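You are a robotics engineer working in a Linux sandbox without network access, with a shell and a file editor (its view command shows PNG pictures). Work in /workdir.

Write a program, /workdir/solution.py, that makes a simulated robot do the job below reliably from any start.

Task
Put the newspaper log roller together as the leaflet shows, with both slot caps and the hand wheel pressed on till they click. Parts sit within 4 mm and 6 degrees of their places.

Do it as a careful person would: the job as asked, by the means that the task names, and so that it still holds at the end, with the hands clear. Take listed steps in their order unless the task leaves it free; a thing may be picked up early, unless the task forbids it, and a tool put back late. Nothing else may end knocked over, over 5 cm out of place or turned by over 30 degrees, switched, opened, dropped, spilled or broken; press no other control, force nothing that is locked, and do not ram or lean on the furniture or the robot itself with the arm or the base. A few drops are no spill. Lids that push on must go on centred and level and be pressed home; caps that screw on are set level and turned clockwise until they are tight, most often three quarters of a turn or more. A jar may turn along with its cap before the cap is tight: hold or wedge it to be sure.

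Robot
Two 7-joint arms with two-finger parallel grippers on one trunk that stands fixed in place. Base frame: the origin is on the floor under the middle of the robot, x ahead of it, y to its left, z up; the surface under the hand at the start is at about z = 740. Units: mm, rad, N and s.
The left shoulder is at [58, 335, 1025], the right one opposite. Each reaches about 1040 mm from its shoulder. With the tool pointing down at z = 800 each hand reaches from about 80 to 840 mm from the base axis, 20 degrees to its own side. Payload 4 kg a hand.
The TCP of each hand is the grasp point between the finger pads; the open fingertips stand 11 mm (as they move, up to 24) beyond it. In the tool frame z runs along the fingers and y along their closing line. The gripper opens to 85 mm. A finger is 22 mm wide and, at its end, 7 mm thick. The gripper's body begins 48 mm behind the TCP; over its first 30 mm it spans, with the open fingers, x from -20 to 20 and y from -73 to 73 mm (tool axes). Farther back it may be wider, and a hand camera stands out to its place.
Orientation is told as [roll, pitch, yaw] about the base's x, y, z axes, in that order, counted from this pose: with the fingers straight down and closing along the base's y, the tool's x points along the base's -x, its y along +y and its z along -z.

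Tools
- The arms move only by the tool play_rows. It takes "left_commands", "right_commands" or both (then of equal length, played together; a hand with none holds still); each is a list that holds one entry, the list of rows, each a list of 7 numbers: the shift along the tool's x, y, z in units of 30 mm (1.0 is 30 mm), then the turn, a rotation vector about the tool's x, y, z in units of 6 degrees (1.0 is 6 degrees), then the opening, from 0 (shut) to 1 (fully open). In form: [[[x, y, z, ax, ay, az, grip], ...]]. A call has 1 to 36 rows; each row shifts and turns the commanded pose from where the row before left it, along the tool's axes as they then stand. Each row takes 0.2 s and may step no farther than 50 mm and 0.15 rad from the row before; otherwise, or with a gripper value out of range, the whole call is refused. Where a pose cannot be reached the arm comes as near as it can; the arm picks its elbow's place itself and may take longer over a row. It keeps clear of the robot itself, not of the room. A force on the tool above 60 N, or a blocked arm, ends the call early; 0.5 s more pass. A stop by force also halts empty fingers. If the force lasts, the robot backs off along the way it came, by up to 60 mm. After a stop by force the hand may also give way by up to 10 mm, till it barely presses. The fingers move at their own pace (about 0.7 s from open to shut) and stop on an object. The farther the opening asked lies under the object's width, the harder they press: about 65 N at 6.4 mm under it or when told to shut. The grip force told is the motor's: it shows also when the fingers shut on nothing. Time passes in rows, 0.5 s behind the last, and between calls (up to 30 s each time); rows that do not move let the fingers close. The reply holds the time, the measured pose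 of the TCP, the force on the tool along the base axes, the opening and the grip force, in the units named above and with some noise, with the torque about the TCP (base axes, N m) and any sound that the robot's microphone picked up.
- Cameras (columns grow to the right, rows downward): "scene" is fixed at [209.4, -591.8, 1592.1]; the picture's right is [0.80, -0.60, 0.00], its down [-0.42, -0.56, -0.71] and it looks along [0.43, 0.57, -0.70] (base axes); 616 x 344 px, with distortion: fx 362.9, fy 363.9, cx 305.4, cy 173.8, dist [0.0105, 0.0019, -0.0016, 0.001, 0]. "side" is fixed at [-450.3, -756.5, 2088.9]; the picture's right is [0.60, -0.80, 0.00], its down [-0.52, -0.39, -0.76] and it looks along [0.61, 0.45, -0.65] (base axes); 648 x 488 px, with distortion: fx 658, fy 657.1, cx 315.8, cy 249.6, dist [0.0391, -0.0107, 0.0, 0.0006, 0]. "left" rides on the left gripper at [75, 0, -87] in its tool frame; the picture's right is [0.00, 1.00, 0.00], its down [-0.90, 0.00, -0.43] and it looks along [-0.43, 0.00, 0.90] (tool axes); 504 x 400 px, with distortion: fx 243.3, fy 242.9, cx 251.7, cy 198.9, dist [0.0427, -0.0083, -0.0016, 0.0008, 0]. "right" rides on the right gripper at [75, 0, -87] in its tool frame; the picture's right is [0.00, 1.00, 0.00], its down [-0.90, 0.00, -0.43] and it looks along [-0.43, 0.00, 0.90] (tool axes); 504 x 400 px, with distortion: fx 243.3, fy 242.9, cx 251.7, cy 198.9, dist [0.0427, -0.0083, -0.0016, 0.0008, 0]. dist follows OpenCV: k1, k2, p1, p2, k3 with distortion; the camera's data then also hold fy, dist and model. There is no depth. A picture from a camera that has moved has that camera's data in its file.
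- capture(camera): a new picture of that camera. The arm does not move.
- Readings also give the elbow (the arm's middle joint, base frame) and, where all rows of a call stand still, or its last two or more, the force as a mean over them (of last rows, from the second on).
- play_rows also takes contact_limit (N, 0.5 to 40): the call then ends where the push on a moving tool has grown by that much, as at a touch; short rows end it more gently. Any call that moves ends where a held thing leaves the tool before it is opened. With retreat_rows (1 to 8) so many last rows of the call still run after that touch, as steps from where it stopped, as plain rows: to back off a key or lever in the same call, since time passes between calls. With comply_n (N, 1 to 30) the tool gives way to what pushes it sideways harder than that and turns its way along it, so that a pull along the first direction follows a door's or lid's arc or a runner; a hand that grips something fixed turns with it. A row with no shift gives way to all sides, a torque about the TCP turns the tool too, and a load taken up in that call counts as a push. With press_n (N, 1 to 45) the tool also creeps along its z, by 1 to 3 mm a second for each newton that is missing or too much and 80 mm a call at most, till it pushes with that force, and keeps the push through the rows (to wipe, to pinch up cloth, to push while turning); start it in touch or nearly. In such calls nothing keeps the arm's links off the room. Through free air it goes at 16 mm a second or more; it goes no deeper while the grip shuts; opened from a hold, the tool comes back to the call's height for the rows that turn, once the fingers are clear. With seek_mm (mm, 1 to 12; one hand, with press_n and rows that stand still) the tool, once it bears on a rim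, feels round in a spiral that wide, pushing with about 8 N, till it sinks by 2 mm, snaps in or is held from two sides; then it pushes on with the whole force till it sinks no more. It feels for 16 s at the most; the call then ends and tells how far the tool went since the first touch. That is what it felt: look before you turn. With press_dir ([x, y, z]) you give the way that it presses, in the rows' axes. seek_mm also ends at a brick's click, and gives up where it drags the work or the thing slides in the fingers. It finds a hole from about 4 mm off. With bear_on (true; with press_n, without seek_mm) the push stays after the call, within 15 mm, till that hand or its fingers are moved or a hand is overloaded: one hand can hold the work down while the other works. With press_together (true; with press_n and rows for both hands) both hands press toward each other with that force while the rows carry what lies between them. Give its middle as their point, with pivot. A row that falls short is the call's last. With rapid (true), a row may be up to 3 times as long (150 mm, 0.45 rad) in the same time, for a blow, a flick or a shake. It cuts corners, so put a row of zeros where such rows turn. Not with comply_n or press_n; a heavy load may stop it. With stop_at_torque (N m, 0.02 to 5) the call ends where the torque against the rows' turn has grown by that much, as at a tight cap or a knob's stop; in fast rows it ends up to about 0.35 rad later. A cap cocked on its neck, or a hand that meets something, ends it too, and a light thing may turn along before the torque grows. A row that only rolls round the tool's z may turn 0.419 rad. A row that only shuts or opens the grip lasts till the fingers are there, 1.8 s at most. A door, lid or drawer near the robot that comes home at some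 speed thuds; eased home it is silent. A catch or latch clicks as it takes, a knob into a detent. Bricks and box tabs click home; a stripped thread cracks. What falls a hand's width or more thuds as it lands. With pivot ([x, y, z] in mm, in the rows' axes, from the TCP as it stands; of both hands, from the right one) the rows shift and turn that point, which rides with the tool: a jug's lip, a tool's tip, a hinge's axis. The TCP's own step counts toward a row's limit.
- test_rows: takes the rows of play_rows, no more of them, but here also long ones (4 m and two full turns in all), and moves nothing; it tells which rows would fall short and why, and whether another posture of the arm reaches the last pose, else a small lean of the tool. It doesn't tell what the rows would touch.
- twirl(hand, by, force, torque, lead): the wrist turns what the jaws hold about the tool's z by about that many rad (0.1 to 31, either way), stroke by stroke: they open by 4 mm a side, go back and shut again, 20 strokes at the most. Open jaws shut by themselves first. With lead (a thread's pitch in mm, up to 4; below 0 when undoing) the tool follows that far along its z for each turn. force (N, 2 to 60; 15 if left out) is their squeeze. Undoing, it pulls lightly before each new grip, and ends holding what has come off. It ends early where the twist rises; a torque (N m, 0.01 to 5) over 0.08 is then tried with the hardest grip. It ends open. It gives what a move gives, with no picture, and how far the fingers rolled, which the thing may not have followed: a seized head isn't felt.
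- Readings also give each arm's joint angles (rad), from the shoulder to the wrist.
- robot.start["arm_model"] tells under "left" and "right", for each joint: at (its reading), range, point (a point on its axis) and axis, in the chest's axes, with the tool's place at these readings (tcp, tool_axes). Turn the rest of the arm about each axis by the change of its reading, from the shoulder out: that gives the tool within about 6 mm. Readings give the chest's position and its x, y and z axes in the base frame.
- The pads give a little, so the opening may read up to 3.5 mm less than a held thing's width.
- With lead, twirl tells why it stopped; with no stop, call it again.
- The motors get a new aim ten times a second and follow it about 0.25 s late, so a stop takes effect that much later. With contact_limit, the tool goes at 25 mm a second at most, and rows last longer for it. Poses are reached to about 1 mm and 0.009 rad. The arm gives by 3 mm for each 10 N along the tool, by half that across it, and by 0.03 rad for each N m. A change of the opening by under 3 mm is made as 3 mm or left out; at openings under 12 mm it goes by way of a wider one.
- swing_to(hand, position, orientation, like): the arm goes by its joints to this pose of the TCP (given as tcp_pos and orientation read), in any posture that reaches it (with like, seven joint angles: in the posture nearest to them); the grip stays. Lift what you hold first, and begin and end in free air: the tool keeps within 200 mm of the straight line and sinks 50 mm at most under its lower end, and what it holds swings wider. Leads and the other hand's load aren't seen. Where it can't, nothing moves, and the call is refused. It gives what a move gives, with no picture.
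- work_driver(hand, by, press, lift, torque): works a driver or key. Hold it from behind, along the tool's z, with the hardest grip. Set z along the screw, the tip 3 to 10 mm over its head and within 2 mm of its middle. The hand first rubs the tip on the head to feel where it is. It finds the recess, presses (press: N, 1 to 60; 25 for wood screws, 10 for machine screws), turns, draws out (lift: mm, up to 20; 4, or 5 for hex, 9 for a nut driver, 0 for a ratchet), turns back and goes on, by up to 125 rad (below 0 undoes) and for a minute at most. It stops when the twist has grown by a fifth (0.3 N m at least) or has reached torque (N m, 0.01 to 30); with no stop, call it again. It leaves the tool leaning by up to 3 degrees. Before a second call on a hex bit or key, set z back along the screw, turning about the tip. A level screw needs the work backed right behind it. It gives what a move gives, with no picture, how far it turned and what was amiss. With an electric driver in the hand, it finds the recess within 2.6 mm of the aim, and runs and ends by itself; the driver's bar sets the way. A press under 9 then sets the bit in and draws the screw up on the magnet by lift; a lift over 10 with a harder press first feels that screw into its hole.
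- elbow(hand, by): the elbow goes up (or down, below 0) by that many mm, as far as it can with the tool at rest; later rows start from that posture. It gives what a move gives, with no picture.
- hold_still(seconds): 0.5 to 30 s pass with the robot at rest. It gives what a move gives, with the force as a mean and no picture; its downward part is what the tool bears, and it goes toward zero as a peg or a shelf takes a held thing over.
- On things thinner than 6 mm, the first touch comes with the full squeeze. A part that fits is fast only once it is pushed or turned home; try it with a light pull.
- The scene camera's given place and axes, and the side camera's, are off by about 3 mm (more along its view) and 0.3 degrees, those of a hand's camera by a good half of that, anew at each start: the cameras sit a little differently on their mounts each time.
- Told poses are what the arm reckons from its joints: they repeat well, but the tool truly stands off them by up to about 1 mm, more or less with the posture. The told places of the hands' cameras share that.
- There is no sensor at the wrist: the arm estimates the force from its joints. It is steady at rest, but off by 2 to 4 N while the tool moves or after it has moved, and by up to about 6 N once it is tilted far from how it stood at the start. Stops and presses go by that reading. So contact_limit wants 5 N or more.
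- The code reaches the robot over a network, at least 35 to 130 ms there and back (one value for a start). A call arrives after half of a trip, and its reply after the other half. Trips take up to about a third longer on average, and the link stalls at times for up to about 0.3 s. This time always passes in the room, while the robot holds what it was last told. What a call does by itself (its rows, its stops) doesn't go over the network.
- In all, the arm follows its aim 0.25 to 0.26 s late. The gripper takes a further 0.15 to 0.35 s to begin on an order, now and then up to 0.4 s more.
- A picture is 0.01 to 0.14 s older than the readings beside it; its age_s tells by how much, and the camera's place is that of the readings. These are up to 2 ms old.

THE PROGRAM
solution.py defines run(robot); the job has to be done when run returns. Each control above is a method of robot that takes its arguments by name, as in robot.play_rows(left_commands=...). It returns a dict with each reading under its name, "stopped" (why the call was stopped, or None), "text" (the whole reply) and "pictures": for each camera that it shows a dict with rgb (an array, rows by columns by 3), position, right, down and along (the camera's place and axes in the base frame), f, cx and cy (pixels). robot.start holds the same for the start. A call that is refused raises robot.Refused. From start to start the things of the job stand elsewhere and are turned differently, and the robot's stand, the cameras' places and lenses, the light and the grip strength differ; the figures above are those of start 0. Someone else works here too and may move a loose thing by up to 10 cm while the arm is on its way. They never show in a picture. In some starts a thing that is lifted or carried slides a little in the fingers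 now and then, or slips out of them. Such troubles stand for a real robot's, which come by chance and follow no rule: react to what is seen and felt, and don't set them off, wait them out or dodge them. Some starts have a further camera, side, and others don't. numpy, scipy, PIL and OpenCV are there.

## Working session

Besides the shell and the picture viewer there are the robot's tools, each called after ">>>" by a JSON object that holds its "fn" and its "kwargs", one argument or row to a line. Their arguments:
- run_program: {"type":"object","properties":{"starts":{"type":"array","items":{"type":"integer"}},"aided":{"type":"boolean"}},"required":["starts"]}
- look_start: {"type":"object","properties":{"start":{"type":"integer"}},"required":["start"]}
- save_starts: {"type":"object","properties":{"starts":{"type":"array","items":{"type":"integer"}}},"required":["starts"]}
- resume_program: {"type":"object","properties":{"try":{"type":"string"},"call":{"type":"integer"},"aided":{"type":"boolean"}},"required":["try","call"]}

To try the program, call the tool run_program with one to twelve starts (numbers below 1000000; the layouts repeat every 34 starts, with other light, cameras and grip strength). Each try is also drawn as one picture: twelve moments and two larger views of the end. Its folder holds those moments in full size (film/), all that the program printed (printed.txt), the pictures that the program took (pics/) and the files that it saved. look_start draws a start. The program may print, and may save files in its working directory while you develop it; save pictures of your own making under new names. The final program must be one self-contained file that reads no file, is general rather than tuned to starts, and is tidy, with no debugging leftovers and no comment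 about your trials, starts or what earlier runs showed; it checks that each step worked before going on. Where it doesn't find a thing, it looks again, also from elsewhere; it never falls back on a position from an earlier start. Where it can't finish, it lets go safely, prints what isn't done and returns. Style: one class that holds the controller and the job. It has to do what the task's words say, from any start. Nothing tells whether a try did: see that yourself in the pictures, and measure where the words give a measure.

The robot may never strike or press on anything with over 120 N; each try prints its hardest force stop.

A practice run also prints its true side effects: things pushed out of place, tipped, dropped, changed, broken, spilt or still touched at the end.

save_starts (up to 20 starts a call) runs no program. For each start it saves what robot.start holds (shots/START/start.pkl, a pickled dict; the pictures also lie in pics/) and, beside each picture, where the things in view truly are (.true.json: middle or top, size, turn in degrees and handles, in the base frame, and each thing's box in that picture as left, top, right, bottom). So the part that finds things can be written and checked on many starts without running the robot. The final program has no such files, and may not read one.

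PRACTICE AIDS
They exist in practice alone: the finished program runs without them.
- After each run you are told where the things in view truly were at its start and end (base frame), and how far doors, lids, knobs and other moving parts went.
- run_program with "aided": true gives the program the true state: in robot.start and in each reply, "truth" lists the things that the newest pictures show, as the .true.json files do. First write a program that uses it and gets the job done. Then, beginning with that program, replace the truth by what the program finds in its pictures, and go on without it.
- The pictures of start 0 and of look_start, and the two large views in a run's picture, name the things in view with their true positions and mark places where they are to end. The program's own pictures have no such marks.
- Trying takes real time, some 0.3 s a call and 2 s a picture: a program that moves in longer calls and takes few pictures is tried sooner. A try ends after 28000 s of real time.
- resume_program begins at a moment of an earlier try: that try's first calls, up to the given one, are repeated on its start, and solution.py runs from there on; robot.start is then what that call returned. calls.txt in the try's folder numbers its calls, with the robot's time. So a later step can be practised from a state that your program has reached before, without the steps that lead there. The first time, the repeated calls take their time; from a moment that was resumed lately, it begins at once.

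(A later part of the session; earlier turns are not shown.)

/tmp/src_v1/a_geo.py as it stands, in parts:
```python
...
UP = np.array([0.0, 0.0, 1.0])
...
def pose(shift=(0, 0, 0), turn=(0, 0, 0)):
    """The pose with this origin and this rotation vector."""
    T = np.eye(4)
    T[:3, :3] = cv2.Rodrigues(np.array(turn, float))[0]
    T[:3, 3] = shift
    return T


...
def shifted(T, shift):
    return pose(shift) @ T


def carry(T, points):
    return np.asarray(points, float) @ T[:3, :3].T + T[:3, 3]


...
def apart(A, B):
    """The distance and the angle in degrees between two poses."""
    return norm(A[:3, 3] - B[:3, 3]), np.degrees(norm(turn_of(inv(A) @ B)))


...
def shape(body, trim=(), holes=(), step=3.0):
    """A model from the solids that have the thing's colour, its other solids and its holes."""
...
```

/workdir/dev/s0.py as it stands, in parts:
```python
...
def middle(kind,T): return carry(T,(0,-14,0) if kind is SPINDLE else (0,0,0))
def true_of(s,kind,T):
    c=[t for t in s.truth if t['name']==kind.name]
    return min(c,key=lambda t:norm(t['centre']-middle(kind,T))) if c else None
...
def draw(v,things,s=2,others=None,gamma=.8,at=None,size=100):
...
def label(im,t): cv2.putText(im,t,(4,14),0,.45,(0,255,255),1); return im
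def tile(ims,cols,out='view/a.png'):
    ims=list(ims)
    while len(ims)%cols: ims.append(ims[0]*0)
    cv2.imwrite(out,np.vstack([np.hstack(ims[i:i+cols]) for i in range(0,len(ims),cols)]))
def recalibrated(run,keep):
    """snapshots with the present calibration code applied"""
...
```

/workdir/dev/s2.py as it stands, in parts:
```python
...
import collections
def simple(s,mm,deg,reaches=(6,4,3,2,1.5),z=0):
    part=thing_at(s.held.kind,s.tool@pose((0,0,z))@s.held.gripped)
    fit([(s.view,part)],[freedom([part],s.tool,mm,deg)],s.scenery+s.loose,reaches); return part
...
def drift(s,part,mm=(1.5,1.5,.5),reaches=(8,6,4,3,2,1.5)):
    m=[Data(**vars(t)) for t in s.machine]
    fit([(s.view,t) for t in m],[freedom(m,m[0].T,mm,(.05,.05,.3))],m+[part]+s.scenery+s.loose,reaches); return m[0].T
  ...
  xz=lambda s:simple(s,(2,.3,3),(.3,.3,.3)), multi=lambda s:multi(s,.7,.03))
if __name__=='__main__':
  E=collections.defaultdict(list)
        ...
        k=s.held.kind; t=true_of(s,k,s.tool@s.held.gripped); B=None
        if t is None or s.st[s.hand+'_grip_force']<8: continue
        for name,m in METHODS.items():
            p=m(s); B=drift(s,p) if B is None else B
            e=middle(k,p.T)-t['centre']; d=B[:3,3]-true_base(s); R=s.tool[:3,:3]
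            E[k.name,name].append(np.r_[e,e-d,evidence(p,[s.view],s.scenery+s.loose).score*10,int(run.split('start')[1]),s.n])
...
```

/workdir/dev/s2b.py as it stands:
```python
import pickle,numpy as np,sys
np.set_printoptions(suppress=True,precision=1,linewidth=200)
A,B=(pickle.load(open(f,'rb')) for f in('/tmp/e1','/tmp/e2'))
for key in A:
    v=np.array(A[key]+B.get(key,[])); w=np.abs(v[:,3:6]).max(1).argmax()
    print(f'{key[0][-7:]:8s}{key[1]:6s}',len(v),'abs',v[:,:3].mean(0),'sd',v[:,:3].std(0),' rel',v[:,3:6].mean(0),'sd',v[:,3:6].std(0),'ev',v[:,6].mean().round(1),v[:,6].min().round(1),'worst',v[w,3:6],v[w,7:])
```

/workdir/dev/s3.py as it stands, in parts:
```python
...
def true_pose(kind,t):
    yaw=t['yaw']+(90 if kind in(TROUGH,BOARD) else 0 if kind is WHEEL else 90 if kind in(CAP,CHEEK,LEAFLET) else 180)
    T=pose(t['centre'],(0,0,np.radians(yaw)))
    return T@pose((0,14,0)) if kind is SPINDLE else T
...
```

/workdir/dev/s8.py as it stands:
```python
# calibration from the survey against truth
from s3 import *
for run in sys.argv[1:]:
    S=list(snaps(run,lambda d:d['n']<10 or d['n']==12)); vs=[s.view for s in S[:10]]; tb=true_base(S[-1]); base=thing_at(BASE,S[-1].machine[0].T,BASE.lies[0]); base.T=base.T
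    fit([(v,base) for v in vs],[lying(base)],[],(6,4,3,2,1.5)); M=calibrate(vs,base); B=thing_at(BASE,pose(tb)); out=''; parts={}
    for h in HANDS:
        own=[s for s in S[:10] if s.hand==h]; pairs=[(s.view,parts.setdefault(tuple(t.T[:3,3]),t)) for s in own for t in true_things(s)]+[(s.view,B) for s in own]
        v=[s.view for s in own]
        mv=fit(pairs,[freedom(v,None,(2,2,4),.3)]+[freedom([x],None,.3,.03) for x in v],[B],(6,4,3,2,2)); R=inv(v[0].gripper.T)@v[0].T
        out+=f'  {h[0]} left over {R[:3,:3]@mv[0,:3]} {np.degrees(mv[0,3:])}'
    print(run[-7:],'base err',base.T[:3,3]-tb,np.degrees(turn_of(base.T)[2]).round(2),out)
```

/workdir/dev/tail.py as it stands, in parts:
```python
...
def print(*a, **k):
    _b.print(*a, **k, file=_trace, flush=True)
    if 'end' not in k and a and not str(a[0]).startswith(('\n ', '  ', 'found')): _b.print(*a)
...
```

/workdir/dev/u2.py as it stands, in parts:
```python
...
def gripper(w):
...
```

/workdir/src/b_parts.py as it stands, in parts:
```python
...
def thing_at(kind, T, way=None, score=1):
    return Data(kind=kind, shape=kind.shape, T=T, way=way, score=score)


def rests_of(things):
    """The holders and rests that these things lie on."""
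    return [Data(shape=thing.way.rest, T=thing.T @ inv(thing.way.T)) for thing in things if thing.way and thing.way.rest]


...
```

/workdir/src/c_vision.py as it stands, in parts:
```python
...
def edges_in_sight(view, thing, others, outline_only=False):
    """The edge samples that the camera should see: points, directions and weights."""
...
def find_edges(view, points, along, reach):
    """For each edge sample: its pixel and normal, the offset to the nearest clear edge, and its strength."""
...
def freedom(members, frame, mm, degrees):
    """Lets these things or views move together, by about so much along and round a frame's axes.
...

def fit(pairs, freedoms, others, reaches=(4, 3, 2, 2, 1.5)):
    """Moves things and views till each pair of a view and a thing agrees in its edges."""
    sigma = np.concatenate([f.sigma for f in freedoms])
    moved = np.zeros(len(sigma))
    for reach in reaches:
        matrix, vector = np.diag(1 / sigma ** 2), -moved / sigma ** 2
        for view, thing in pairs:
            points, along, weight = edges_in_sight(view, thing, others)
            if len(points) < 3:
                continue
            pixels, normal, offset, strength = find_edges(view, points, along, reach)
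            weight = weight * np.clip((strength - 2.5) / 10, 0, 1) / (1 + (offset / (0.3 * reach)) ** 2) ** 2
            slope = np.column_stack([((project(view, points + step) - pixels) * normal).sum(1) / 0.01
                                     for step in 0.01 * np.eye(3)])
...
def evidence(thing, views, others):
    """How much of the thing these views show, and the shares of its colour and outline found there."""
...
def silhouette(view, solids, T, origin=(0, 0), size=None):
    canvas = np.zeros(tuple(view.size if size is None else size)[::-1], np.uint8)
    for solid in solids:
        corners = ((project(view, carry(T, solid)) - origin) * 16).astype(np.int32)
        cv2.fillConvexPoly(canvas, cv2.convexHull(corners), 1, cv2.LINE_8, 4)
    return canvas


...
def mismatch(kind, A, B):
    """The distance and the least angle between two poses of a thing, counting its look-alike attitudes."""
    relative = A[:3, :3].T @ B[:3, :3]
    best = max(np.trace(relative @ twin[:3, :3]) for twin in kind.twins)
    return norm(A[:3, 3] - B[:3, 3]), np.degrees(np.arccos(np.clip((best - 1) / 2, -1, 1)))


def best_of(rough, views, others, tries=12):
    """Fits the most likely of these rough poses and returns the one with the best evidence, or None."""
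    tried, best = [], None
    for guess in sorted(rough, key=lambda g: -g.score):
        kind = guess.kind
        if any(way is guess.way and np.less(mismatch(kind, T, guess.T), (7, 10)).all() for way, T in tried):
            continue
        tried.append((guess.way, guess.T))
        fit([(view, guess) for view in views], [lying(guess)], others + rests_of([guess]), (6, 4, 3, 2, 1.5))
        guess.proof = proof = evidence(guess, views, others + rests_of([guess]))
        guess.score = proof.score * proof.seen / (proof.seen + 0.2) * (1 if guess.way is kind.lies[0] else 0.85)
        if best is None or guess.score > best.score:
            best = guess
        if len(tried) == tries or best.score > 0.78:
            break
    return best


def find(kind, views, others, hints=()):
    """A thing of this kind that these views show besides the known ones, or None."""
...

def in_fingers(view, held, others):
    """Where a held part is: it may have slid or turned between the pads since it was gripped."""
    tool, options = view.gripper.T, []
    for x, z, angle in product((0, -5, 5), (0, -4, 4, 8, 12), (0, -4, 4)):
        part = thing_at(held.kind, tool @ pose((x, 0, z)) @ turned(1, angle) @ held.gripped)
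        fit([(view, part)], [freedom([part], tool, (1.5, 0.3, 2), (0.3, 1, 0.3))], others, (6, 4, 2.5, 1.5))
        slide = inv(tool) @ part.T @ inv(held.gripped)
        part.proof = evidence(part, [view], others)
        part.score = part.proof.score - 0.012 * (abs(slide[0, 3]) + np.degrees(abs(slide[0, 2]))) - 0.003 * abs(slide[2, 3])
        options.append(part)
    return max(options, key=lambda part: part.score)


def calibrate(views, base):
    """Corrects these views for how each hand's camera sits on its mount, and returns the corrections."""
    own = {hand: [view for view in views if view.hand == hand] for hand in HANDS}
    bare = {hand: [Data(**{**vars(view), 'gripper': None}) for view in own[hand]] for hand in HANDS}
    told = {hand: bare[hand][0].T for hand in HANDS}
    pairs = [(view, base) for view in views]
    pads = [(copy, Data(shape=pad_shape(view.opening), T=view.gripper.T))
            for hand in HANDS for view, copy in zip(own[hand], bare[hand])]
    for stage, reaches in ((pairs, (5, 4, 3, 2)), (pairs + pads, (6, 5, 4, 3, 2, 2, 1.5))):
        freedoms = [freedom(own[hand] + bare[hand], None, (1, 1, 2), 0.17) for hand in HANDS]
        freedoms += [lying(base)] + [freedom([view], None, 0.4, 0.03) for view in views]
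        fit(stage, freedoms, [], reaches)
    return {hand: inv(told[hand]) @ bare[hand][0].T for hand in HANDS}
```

View /workdir/view/a.png

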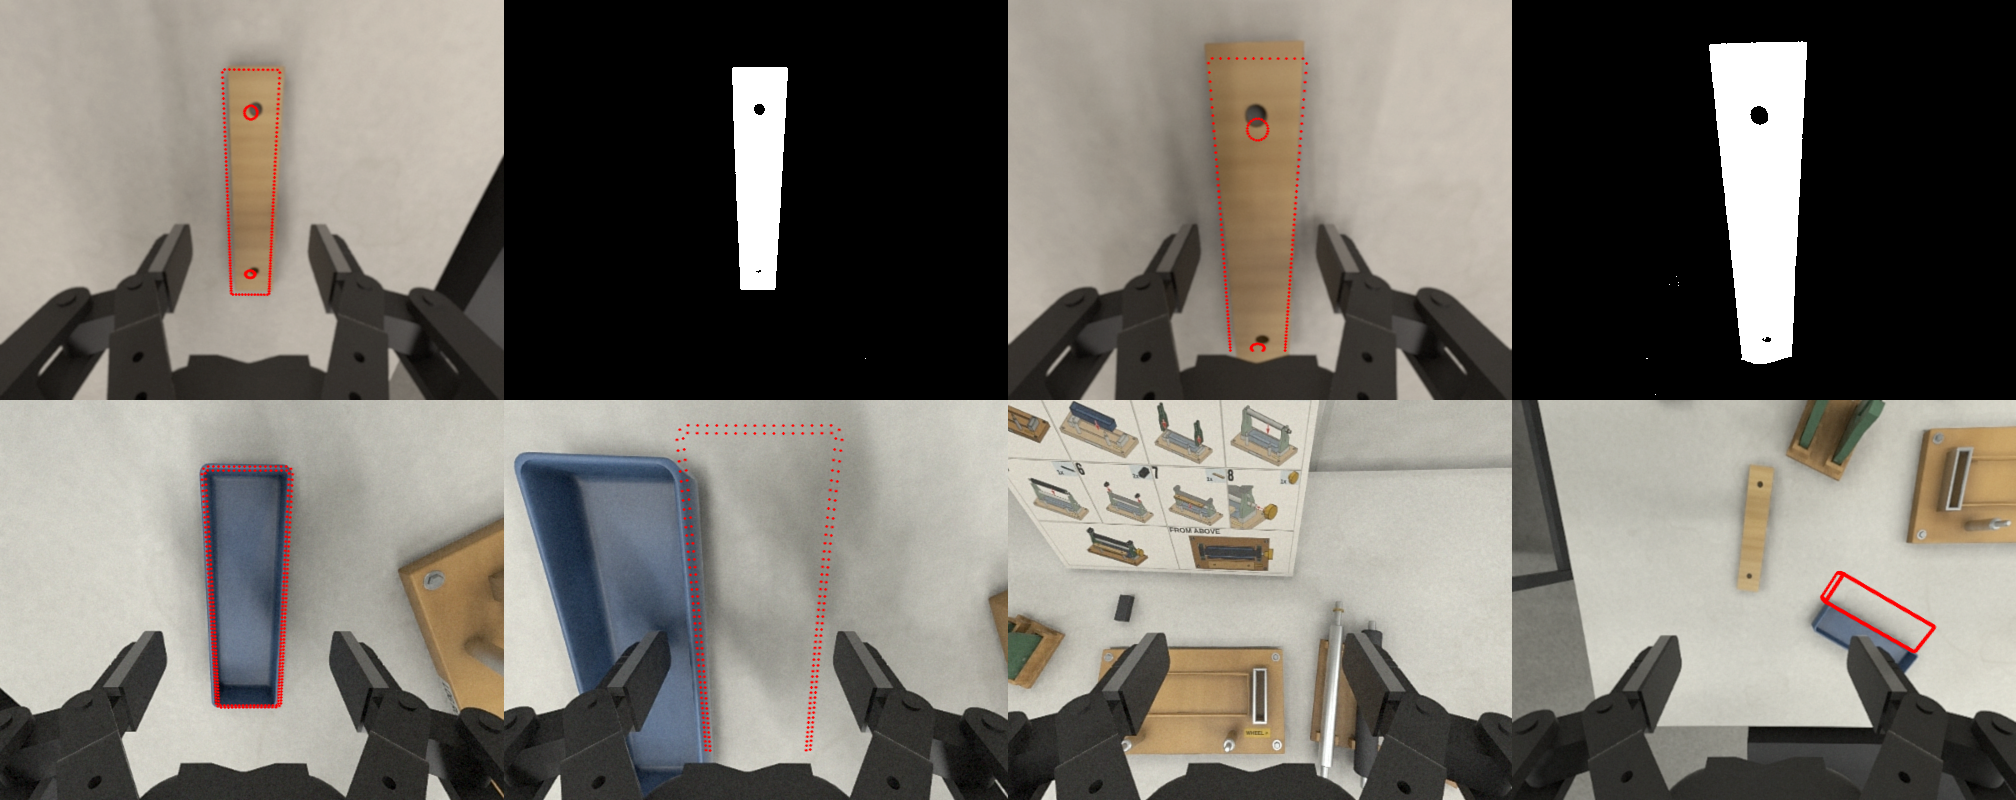

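```bash
cd /workdir && export OMP_NUM_THREADS=1; python3 - <<'EOF'
p='src/c_vision.py'; s=open(p).read()
s=s.replace('''def fit(pairs, freedoms, others, reaches=(4, 3, 2, 2, 1.5)):
    """Moves things and views till each pair of a view and a thing agrees in its edges."""
''','''def fit(pairs, freedoms, others, doubt):
    """Moves things and views, off by up to doubt mm, till each pair of a view and a thing agrees in its edges."""
''')
s=s.replace("    for reach in reaches:\n        matrix","    for span in np.geomspace(doubt, 0.7, 3 + int(2 * np.log(doubt))):\n        matrix")
s=s.replace("""                continue
            pixels, normal, offset, strength = find_edges(view, points, along, reach)
""","""                continue
            reach = max(1.5, span * view.focus[0] / norm(points.mean(0) - view.T[:3, 3]))
            pixels, normal, offset, strength = find_edges(view, points, along, reach)
""")
s=s.replace("others + rests_of([guess]), (6, 4, 3, 2, 1.5))","others + rests_of([guess]), 10)")
a=s.index("def in_fingers"); b=s.index("def calibrate")
s=s[:a]+'''def in_fingers(view, held, others):
    """Where a held part is: it may have slid between the pads since it was gripped."""
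    tool, options = view.gripper.T, []
    for x, z in product((0, -4, 4), (0, 5, 10)):
        part = thing_at(held.kind, tool @ pose((x, 0, z)) @ held.gripped)
        fit([(view, part)], [freedom([part], tool, (2, 0.3, 1.5), 0.3)], others, 4)
        part.score = evidence(part, [view], others).score
        options.append((part.score - 0.008 * apart(part.T, tool @ held.gripped)[0], part))
    return max(options, key=lambda option: option[0])[1]


'''+s[b:]
s=s.replace("for stage, reaches in ((pairs, (5, 4, 3, 2)), (pairs + pads, (6, 5, 4, 3, 2, 2, 1.5))):","for stage, doubt in ((pairs, 8), (pairs + pads, 5)):").replace("fit(stage, freedoms, [], reaches)","fit(stage, freedoms, [], doubt)")
open(p,'w').write(s)
import re
for f in ('s0','s8'):
    p=f'dev/{f}.py'; s=open(p).read().replace("(6,4,3,2,1.5)","10").replace("(6,4,3,2,2)","8"); open(p,'w').write(s)
p='dev/s2.py'; s=open(p).read()
a=s.index('def simple'); b=s.index("if __name__")
s=s[:a]+'''def drift(s,part,mm=(1.5,1.5,.5),doubt=5):
    m=[Data(**vars(t)) for t in s.machine]
    fit([(s.view,t) for t in m],[freedom(m,m[0].T,mm,(.05,.05,.3))],m+[part]+s.scenery+s.loose,doubt); return m[0].T
METHODS=dict(cur=lambda s:in_fingers(s.view,s.held,s.scenery+s.loose))
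'''+s[b:]
open(p,'w').write(s)
EOF
cat > dev/s10.py <<'EOF'
# pre-grasp measurement against truth
from s3 import *
for run in sys.argv[1:]:
    out=[]; prev=None
    for s in recalibrated(run,lambda d:d['by']=='pick'):
        if s.st[s.hand+'_grip_force']>10: prev=None; continue
        p=min(s.loose,key=lambda p:norm(p.T[:3,3]-carry(s.tool,(0,0,45 if prev else 100)))); t=true_of(s,p.kind,p.T)
        oth=[x for x in s.machine+s.scenery+s.loose if x is not p]; oth+=rests_of([x for x in s.loose if x is not p])
        if prev: p.T=prev[1]
        t0=time.time(); f=find(p.kind,[s.view]+([prev[0]] if prev else []),oth,[thing_at(p.kind,p.T,p.way)])
        if f is None: out.append(f'{p.kind.name[-5:]} none'); prev=None; continue
        e=s.tool[:3,:3].T@(middle(p.kind,f.T)-t['centre']); out.append(f"{'' if prev else '| '+p.kind.name[-5:]} {f.score:.2f} c{f.proof.colour:.2f}"+(f' {e[0]:.1f},{e[1]:.1f} {mismatch(p.kind,f.T,true_pose(p.kind,t))[1]:.0f}d' if prev or norm(e)>2 else '')+('' if f.way is p.way else ' WAY')); prev=None if prev else (s.view,f.T)
    print(run[-7:],' '.join(out))
EOF
(python3 dev/s8.py runs/017_start{0,1,2,3,4,5}; python3 dev/s2.py /tmp/e1 runs/017_start{0,1,2}) & (python3 dev/s10.py runs/017_start{0,1,2,4,5} > /tmp/a; python3 dev/s2.py /tmp/e2 runs/017_start{4,5} runs/013_start30); wait; cat /tmp/a; python3 dev/s2b.py
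```

```text
_start0 base err [2.32 0.5  0.  ] 0.04   l left over [-0.66 -0.05 -0.22] [-0.2   0.01  0.07]  r left over [ 1.58 -0.15  1.13] [-0.54  0.1  -0.02]
_start1 base err [ 0.86 -0.3   0.  ] 0.02   l left over [-0.8  -0.13  0.43] [-0.01 -0.    0.  ]  r left over [-0.76  0.3   0.92] [ 0.01 -0.12 -0.  ]
_start2 base err [ 0.42 -0.32 -0.  ] -0.15   l left over [-1.11  0.08 -0.17] [-0.03  0.02 -0.16]  r left over [-0.7  -0.08  0.37] [ 0.08 -0.05 -0.13]
_start3 base err [0.61 1.03 0.  ] 0.02   l left over [-0.28 -0.02  0.35] [-0.03  0.14  0.02]  r left over [0.49 0.91 0.49] [-0.19 -0.   -0.06]
_start4 base err [0.98 0.41 0.  ] -0.02   l left over [-0.98  0.72  0.04] [ 0.02 -0.01 -0.  ]  r left over [-1.17 -0.25  0.8 ] [-0.    0.02 -0.01]
_start5 base err [ 0.2  -0.46  0.  ] -0.03   l left over [-0.79  0.06  0.08] [ 0.04 -0.03 -0.06]  r left over [ 0.31 -0.07  0.28] [-0.05 -0.04 -0.12]
_start0 | rough 0.67 c1.00  0.84 c1.00 0.8,-0.6 0d | cheek 0.72 c0.96  0.81 c0.96 0.7,0.4 0d | cheek 0.73 c0.98  0.81 c1.00 0.4,-0.7 0d | indle 0.69 c0.98  0.67 c0.93 1.3,0.3 0d | oller 0.74 c0.99  0.78 c0.98 1.0,-0.0 0d | t cap 0.83 c1.00  0.87 c0.99 -0.1,0.5 0d | t cap 0.83 c0.99 t cap none | t cap 0.82 c0.99  0.89 c0.99 1.2,-0.6 0d | board 0.83 c0.99  0.89 c0.99 1.2,-0.4 0d | wheel 0.69 c1.00  0.68 c0.98 -0.6,0.5 0d
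_start1 | rough 0.73 c1.00  0.76 c1.00 0.9,-0.6 0d | cheek 0.74 c1.00  0.78 c1.00 0.0,0.6 0d | cheek 0.71 c1.00  0.81 c1.00 0.5,-0.3 0d | indle 0.67 c0.96  0.73 c0.94 0.6,-0.7 0d | oller 0.78 c1.00  0.83 c1.00 0.6,-0.1 0d | t cap 0.83 c1.00  0.91 c1.00 -0.0,-0.1 0d | t cap 0.83 c1.00  0.88 c0.96 1.3,0.1 0d | board 0.81 c0.98  0.89 c0.99 0.3,-0.2 0d | wheel 0.66 c1.00  0.69 c0.99 -0.2,0.4 0d
_start2 | rough 0.79 c1.00 -2.6,-0.4 0d  0.75 c1.00 -0.6,-0.6 0d | cheek 0.63 c0.97  0.71 c0.99 0.8,0.1 0d | cheek 0.70 c0.99  0.80 c0.99 1.0,0.4 0d | indle 0.64 c0.98  0.70 c0.95 1.0,0.1 0d | oller 0.76 c1.00  0.82 c1.00 1.6,0.0 0d | t cap 0.74 c1.00  0.78 c1.00 0.1,0.1 0d | t cap 0.83 c1.00  0.89 c1.00 1.5,-0.2 0d | board 0.83 c0.99  0.89 c0.99 1.6,-0.2 0d | wheel 0.68 c0.99  0.66 c0.98 -0.7,0.4 0d
_start4 | rough 0.80 c1.00  0.87 c1.00 0.5,-1.1 0d | cheek 0.73 c0.98  0.82 c0.99 -0.2,-0.8 0d | cheek 0.68 c1.00  0.79 c1.00 -0.0,-0.9 0d | indle 0.63 c0.98  0.66 c0.98 1.1,-0.5 0d | oller 0.77 c0.99  0.82 c0.99 1.0,0.2 0d | t cap 0.83 c1.00 t cap none | t cap 0.82 c0.98  0.90 c0.99 -0.5,-0.7 0d | t cap 0.83 c0.99  0.86 c1.00 1.0,0.2 0d | board 0.83 c1.00  0.90 c1.00 0.7,-1.4 0d | wheel 0.66 c1.00  0.69 c0.98 -0.4,1.1 0d
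_start5 | rough 0.82 c1.00  0.87 c1.00 0.5,-0.1 0d | cheek 0.75 c1.00  0.85 c1.00 0.1,0.1 0d | cheek 0.73 c1.00  0.84 c1.00 0.7,-0.2 0d | indle 0.68 c0.98  0.68 c0.93 0.1,0.9 1d | oller 0.75 c0.99  0.79 c0.99 0.4,0.8 1d | t cap 0.83 c0.99  0.89 c0.99 -0.1,1.5 0d | t cap 0.83 c1.00  0.91 c1.00 0.3,-0.0 0d | board 0.81 c0.98  0.90 c0.99 -0.6,0.1 0d | wheel 0.64 c1.00  0.69 c0.98 -0.2,0.5 3d
 trough cur    22 abs [ 0.2 -0.2  0.8] sd [0.7 2.2 0.9]  rel [-0.3 -0.4  1.3] sd [0.3 1.9 0.8] ev 8.2 6.1 worst [-0.7 -4.6 -1.1] [ 5. 13.]
e cheek cur    32 abs [ 0.6 -0.1  0.3] sd [1.2 0.5 2.1]  rel [ 0.  -0.3  0.4] sd [1.3 0.4 2.2] ev 7.9 6.8 worst [  5.3  -0.  -10.8] [30. 30.]
spindle cur    23 abs [ 0.3 -1.2 -0.5] sd [0.9 0.8 2.6]  rel [-0.2 -1.  -0.8] sd [0.5 1.  2.6] ev 8.7 7.2 worst [-0.7 -2.1 -7.5] [ 4. 37.]
 roller cur    17 abs [ 0.2 -0.1  0.7] sd [0.4 0.6 0.9]  rel [-0.1 -1.   0.6] sd [0.4 0.7 0.8] ev 8.1 7.1 worst [ 0.4 -1.9  0.8] [ 0. 45.]
lot cap cur    35 abs [-0.1 -0.2 -0.7] sd [0.8 0.5 1. ]  rel [-0.7 -0.4 -0.7] sd [0.9 0.5 0.9] ev 8.8 7.8 worst [-3.6 -1.1 -0.5] [30. 56.]
d board cur    14 abs [ 0.4 -0.2 -0.1] sd [0.8 1.1 0.4]  rel [-0.2 -0.   0.2] sd [0.4 0.7 0.5] ev 9.8 9.7 worst [-0.6 -1.2  0.3] [ 2. 69.]
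d wheel cur    17 abs [-0.   0.2  0.7] sd [0.3 0.8 0.5]  rel [-0.9  0.1  0.5] sd [0.5 0.6 0.6] ev 7.1 0.0 worst [-2.3  0.2 -0.2] [ 0. 89.]
```

```bash
cd /workdir && export OMP_NUM_THREADS=1; cat > dev/s11.py <<'EOF'
from s3 import *
ims=[]
for run,n in eval(sys.argv[1]):
    for s in recalibrated(f'runs/{run}',lambda d:d['n']==n):
        k=s.held.kind; t=true_of(s,k,s.tool@s.held.gripped); p=thing_at(k,s.tool@s.held.gripped); p.T[:3,3]+=t['centre']-middle(k,p.T); f=in_fingers(s.view,s.held,s.scenery+s.loose)
        at=carry(s.tool,(45,0,30))
        ims+=[label(draw(s.view,[x],2,at=at,size=150),f'{run} {n} {nm} {evidence(x,[s.view],[]).score:.2f}') for x,nm in((p,'true'),(f,'fit'))]
tile(ims,4)
EOF
python3 dev/s11.py "[('013_start30',30),('017_start4',37),('017_start5',13),('017_start2',13)]"
```

```text
(no output)
```

View /workdir/view/a.png

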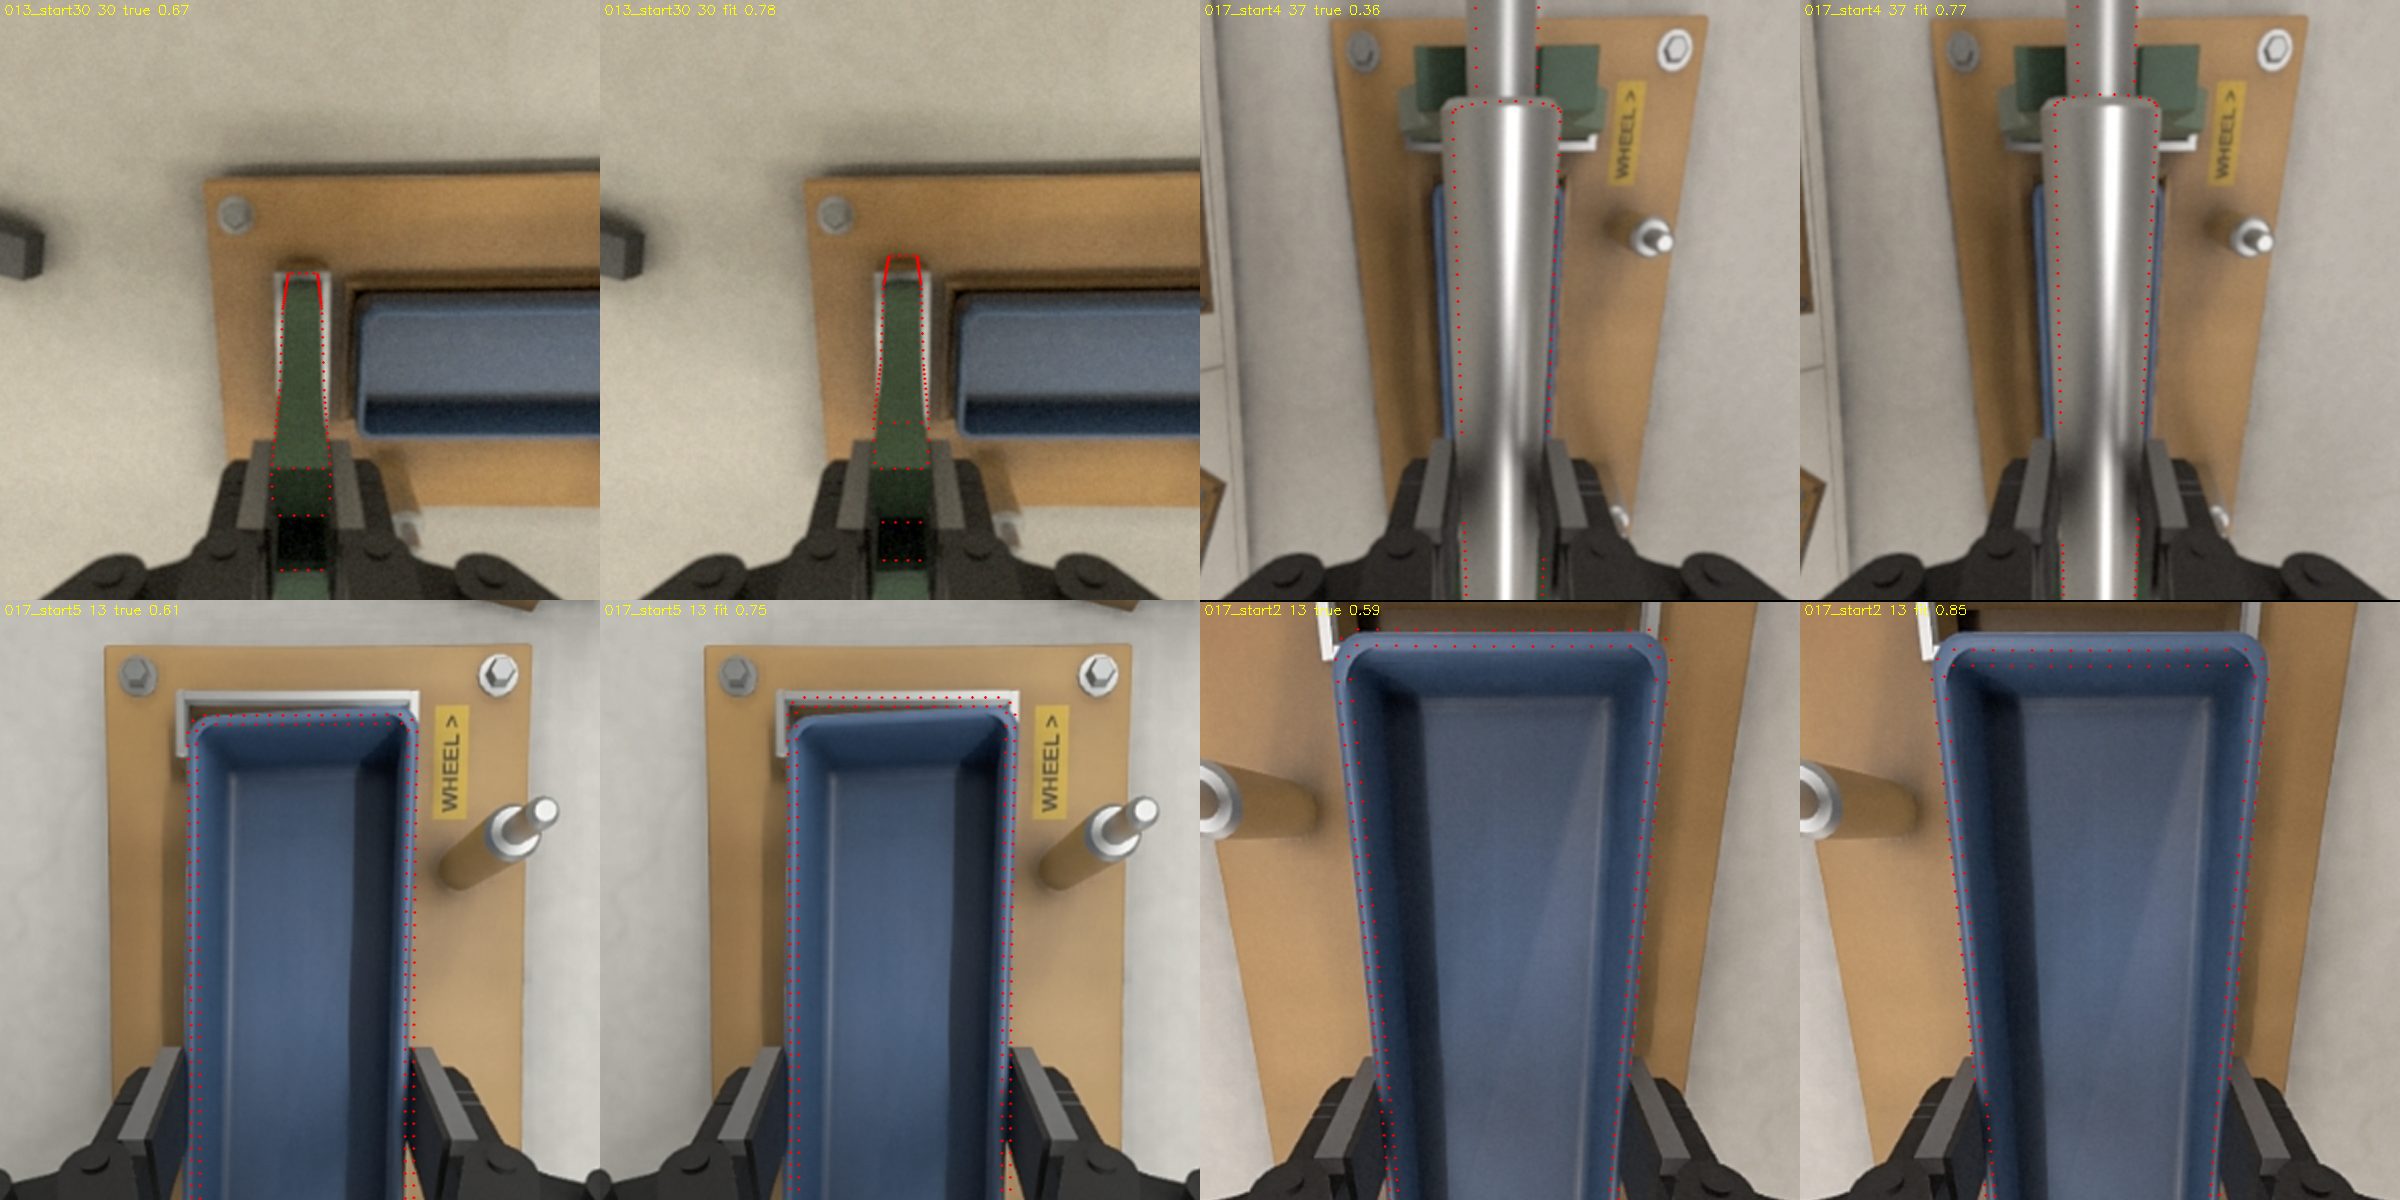

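```bash
cd /workdir && export OMP_NUM_THREADS=1; python3 - <<'EOF'
p='src/c_vision.py'; s=open(p).read()
a=s.index("def in_fingers"); b=s.index("def calibrate")
s=s[:a]+'''def overlap(view, thing, others):
    """The share of the thing's outline that has its colour just inside and another just outside."""
    points, along, weight = edges_in_sight(view, thing, others, outline_only=True)
    if not len(points):
        return 0
    pixels, normal, _, _ = find_edges(view, points, along, 1.5)
    body = silhouette(view, thing.shape.body, thing.T)
    sides = [tuple(np.clip(pixels + side * normal, 0, view.size - 1).round().astype(int).T[::-1]) for side in (2, -2)]
    change = [np.subtract(*(mask[side].astype(int) for side in sides)) for mask in (body, view.colours[thing.kind.colour])]
    direction = np.abs(along @ thing.T[:3, :3]).argmax(1)
    found, outline = (np.bincount(direction, weight * share, 3) for share in (change[0] * change[1], np.abs(change[0])))
    return (found / np.sqrt(outline + 1)).sum() / max((outline / np.sqrt(outline + 1)).sum(), 1)


def in_fingers(view, held, others):
    """Where a held part is: it may have slid down between the pads since it was gripped."""
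    tool, options = view.gripper.T, []
    for gripped, slide in product(held.gripped, (0, 4, 8, 12)):
        part = thing_at(held.kind, shifted(tool @ gripped, -UP * slide))
        fit([(view, part)], [freedom([part], tool, (1.5, 0.3, 1.5), 0.3)], others, 3)
        part.score = evidence(part, [view], others).score
        options.append((part.score + overlap(view, part, others) - 0.015 * apart(part.T, tool @ gripped)[0], part))
    return max(options, key=lambda option: option[0])[1]


'''+s[b:]
open(p,'w').write(s)
p='dev/s2.py'; s=open(p).read()
s=s.replace("METHODS=dict(cur=lambda s:in_fingers(s.view,s.held,s.scenery+s.loose))","METHODS=dict(cur=lambda s:in_fingers(s.view,s.held if isinstance(s.held.gripped,list) else Data(**{**vars(s.held),'gripped':[s.held.gripped]}),s.scenery+s.loose))").replace("true_of(s,k,s.tool@s.held.gripped)","true_of(s,k,s.tool@s.held.in_hand)")
open(p,'w').write(s)
EOF
(python3 dev/s2.py /tmp/e1 runs/017_start{0,1,2}) & (python3 dev/s2.py /tmp/e2 runs/017_start{4,5} runs/013_start30); wait; python3 dev/s2b.py
```

```text
 trough cur    22 abs [ 0.1 -0.6  0.5] sd [0.6 1.5 1.1]  rel [-0.4 -0.8  1. ] sd [0.3 1.2 0.8] ev 7.8 5.8 worst [-0.7 -2.9  1.8] [ 2. 13.]
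e cheek cur    32 abs [ 0.7 -0.1  0.5] sd [0.5 0.5 1.1]  rel [ 0.  -0.3  0.6] sd [0.7 0.4 1. ] ev 7.8 6.5 worst [ 0.8 -0.9 -3.9] [ 2. 23.]
spindle cur    23 abs [ 0.3 -1.   0.3] sd [0.8 0.9 1.6]  rel [-0.3 -0.9  0. ] sd [0.5 0.8 1.6] ev 8.1 5.9 worst [ 0.1 -2.  -3.7] [30. 36.]
 roller cur    17 abs [0.2 0.9 0.9] sd [0.4 1.7 0.6]  rel [-0.1  0.1  0.8] sd [0.4 1.8 0.5] ev 7.6 6.3 worst [0.  4.3 1.1] [ 1. 45.]
lot cap cur    35 abs [ 0.1 -0.2 -0.8] sd [0.6 0.5 1. ]  rel [-0.6 -0.4 -0.7] sd [0.6 0.5 1. ] ev 8.6 7.4 worst [-1.3 -0.  -3.3] [ 5. 59.]
d board cur    14 abs [ 0.4 -0.2 -0. ] sd [0.8 1.3 0.5]  rel [-0.2 -0.   0.3] sd [0.4 1.5 0.4] ev 8.8 6.9 worst [-0.6  3.5  0.3] [ 2. 69.]
d wheel cur    17 abs [-0.   0.4  0.7] sd [0.3 0.8 0.4]  rel [-0.9  0.2  0.5] sd [0.5 0.5 0.6] ev 7.1 0.0 worst [-2.3  0.3 -0.1] [ 0. 89.]
```

```bash
cd /workdir && ls && wc -l src/*.py && cat dev/build.py
```

```text
dev
pics
runs
shots
solution.py
src
start0
view
  141 src/a_geo.py
  169 src/b_parts.py
  322 src/c_vision.py
  109 src/d_reach.py
  300 src/e_job.py
 1041 total
import sys,glob
s=''.join(open(f).read() for f in sorted(glob.glob('/workdir/src/*.py')))
if 'final' in sys.argv: s=''.join(l for l in s.splitlines(True) if '#dbg' not in l)
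else: s+=open('/workdir/dev/tail.py').read()
open('/workdir/solution.py','w').write(s)
```

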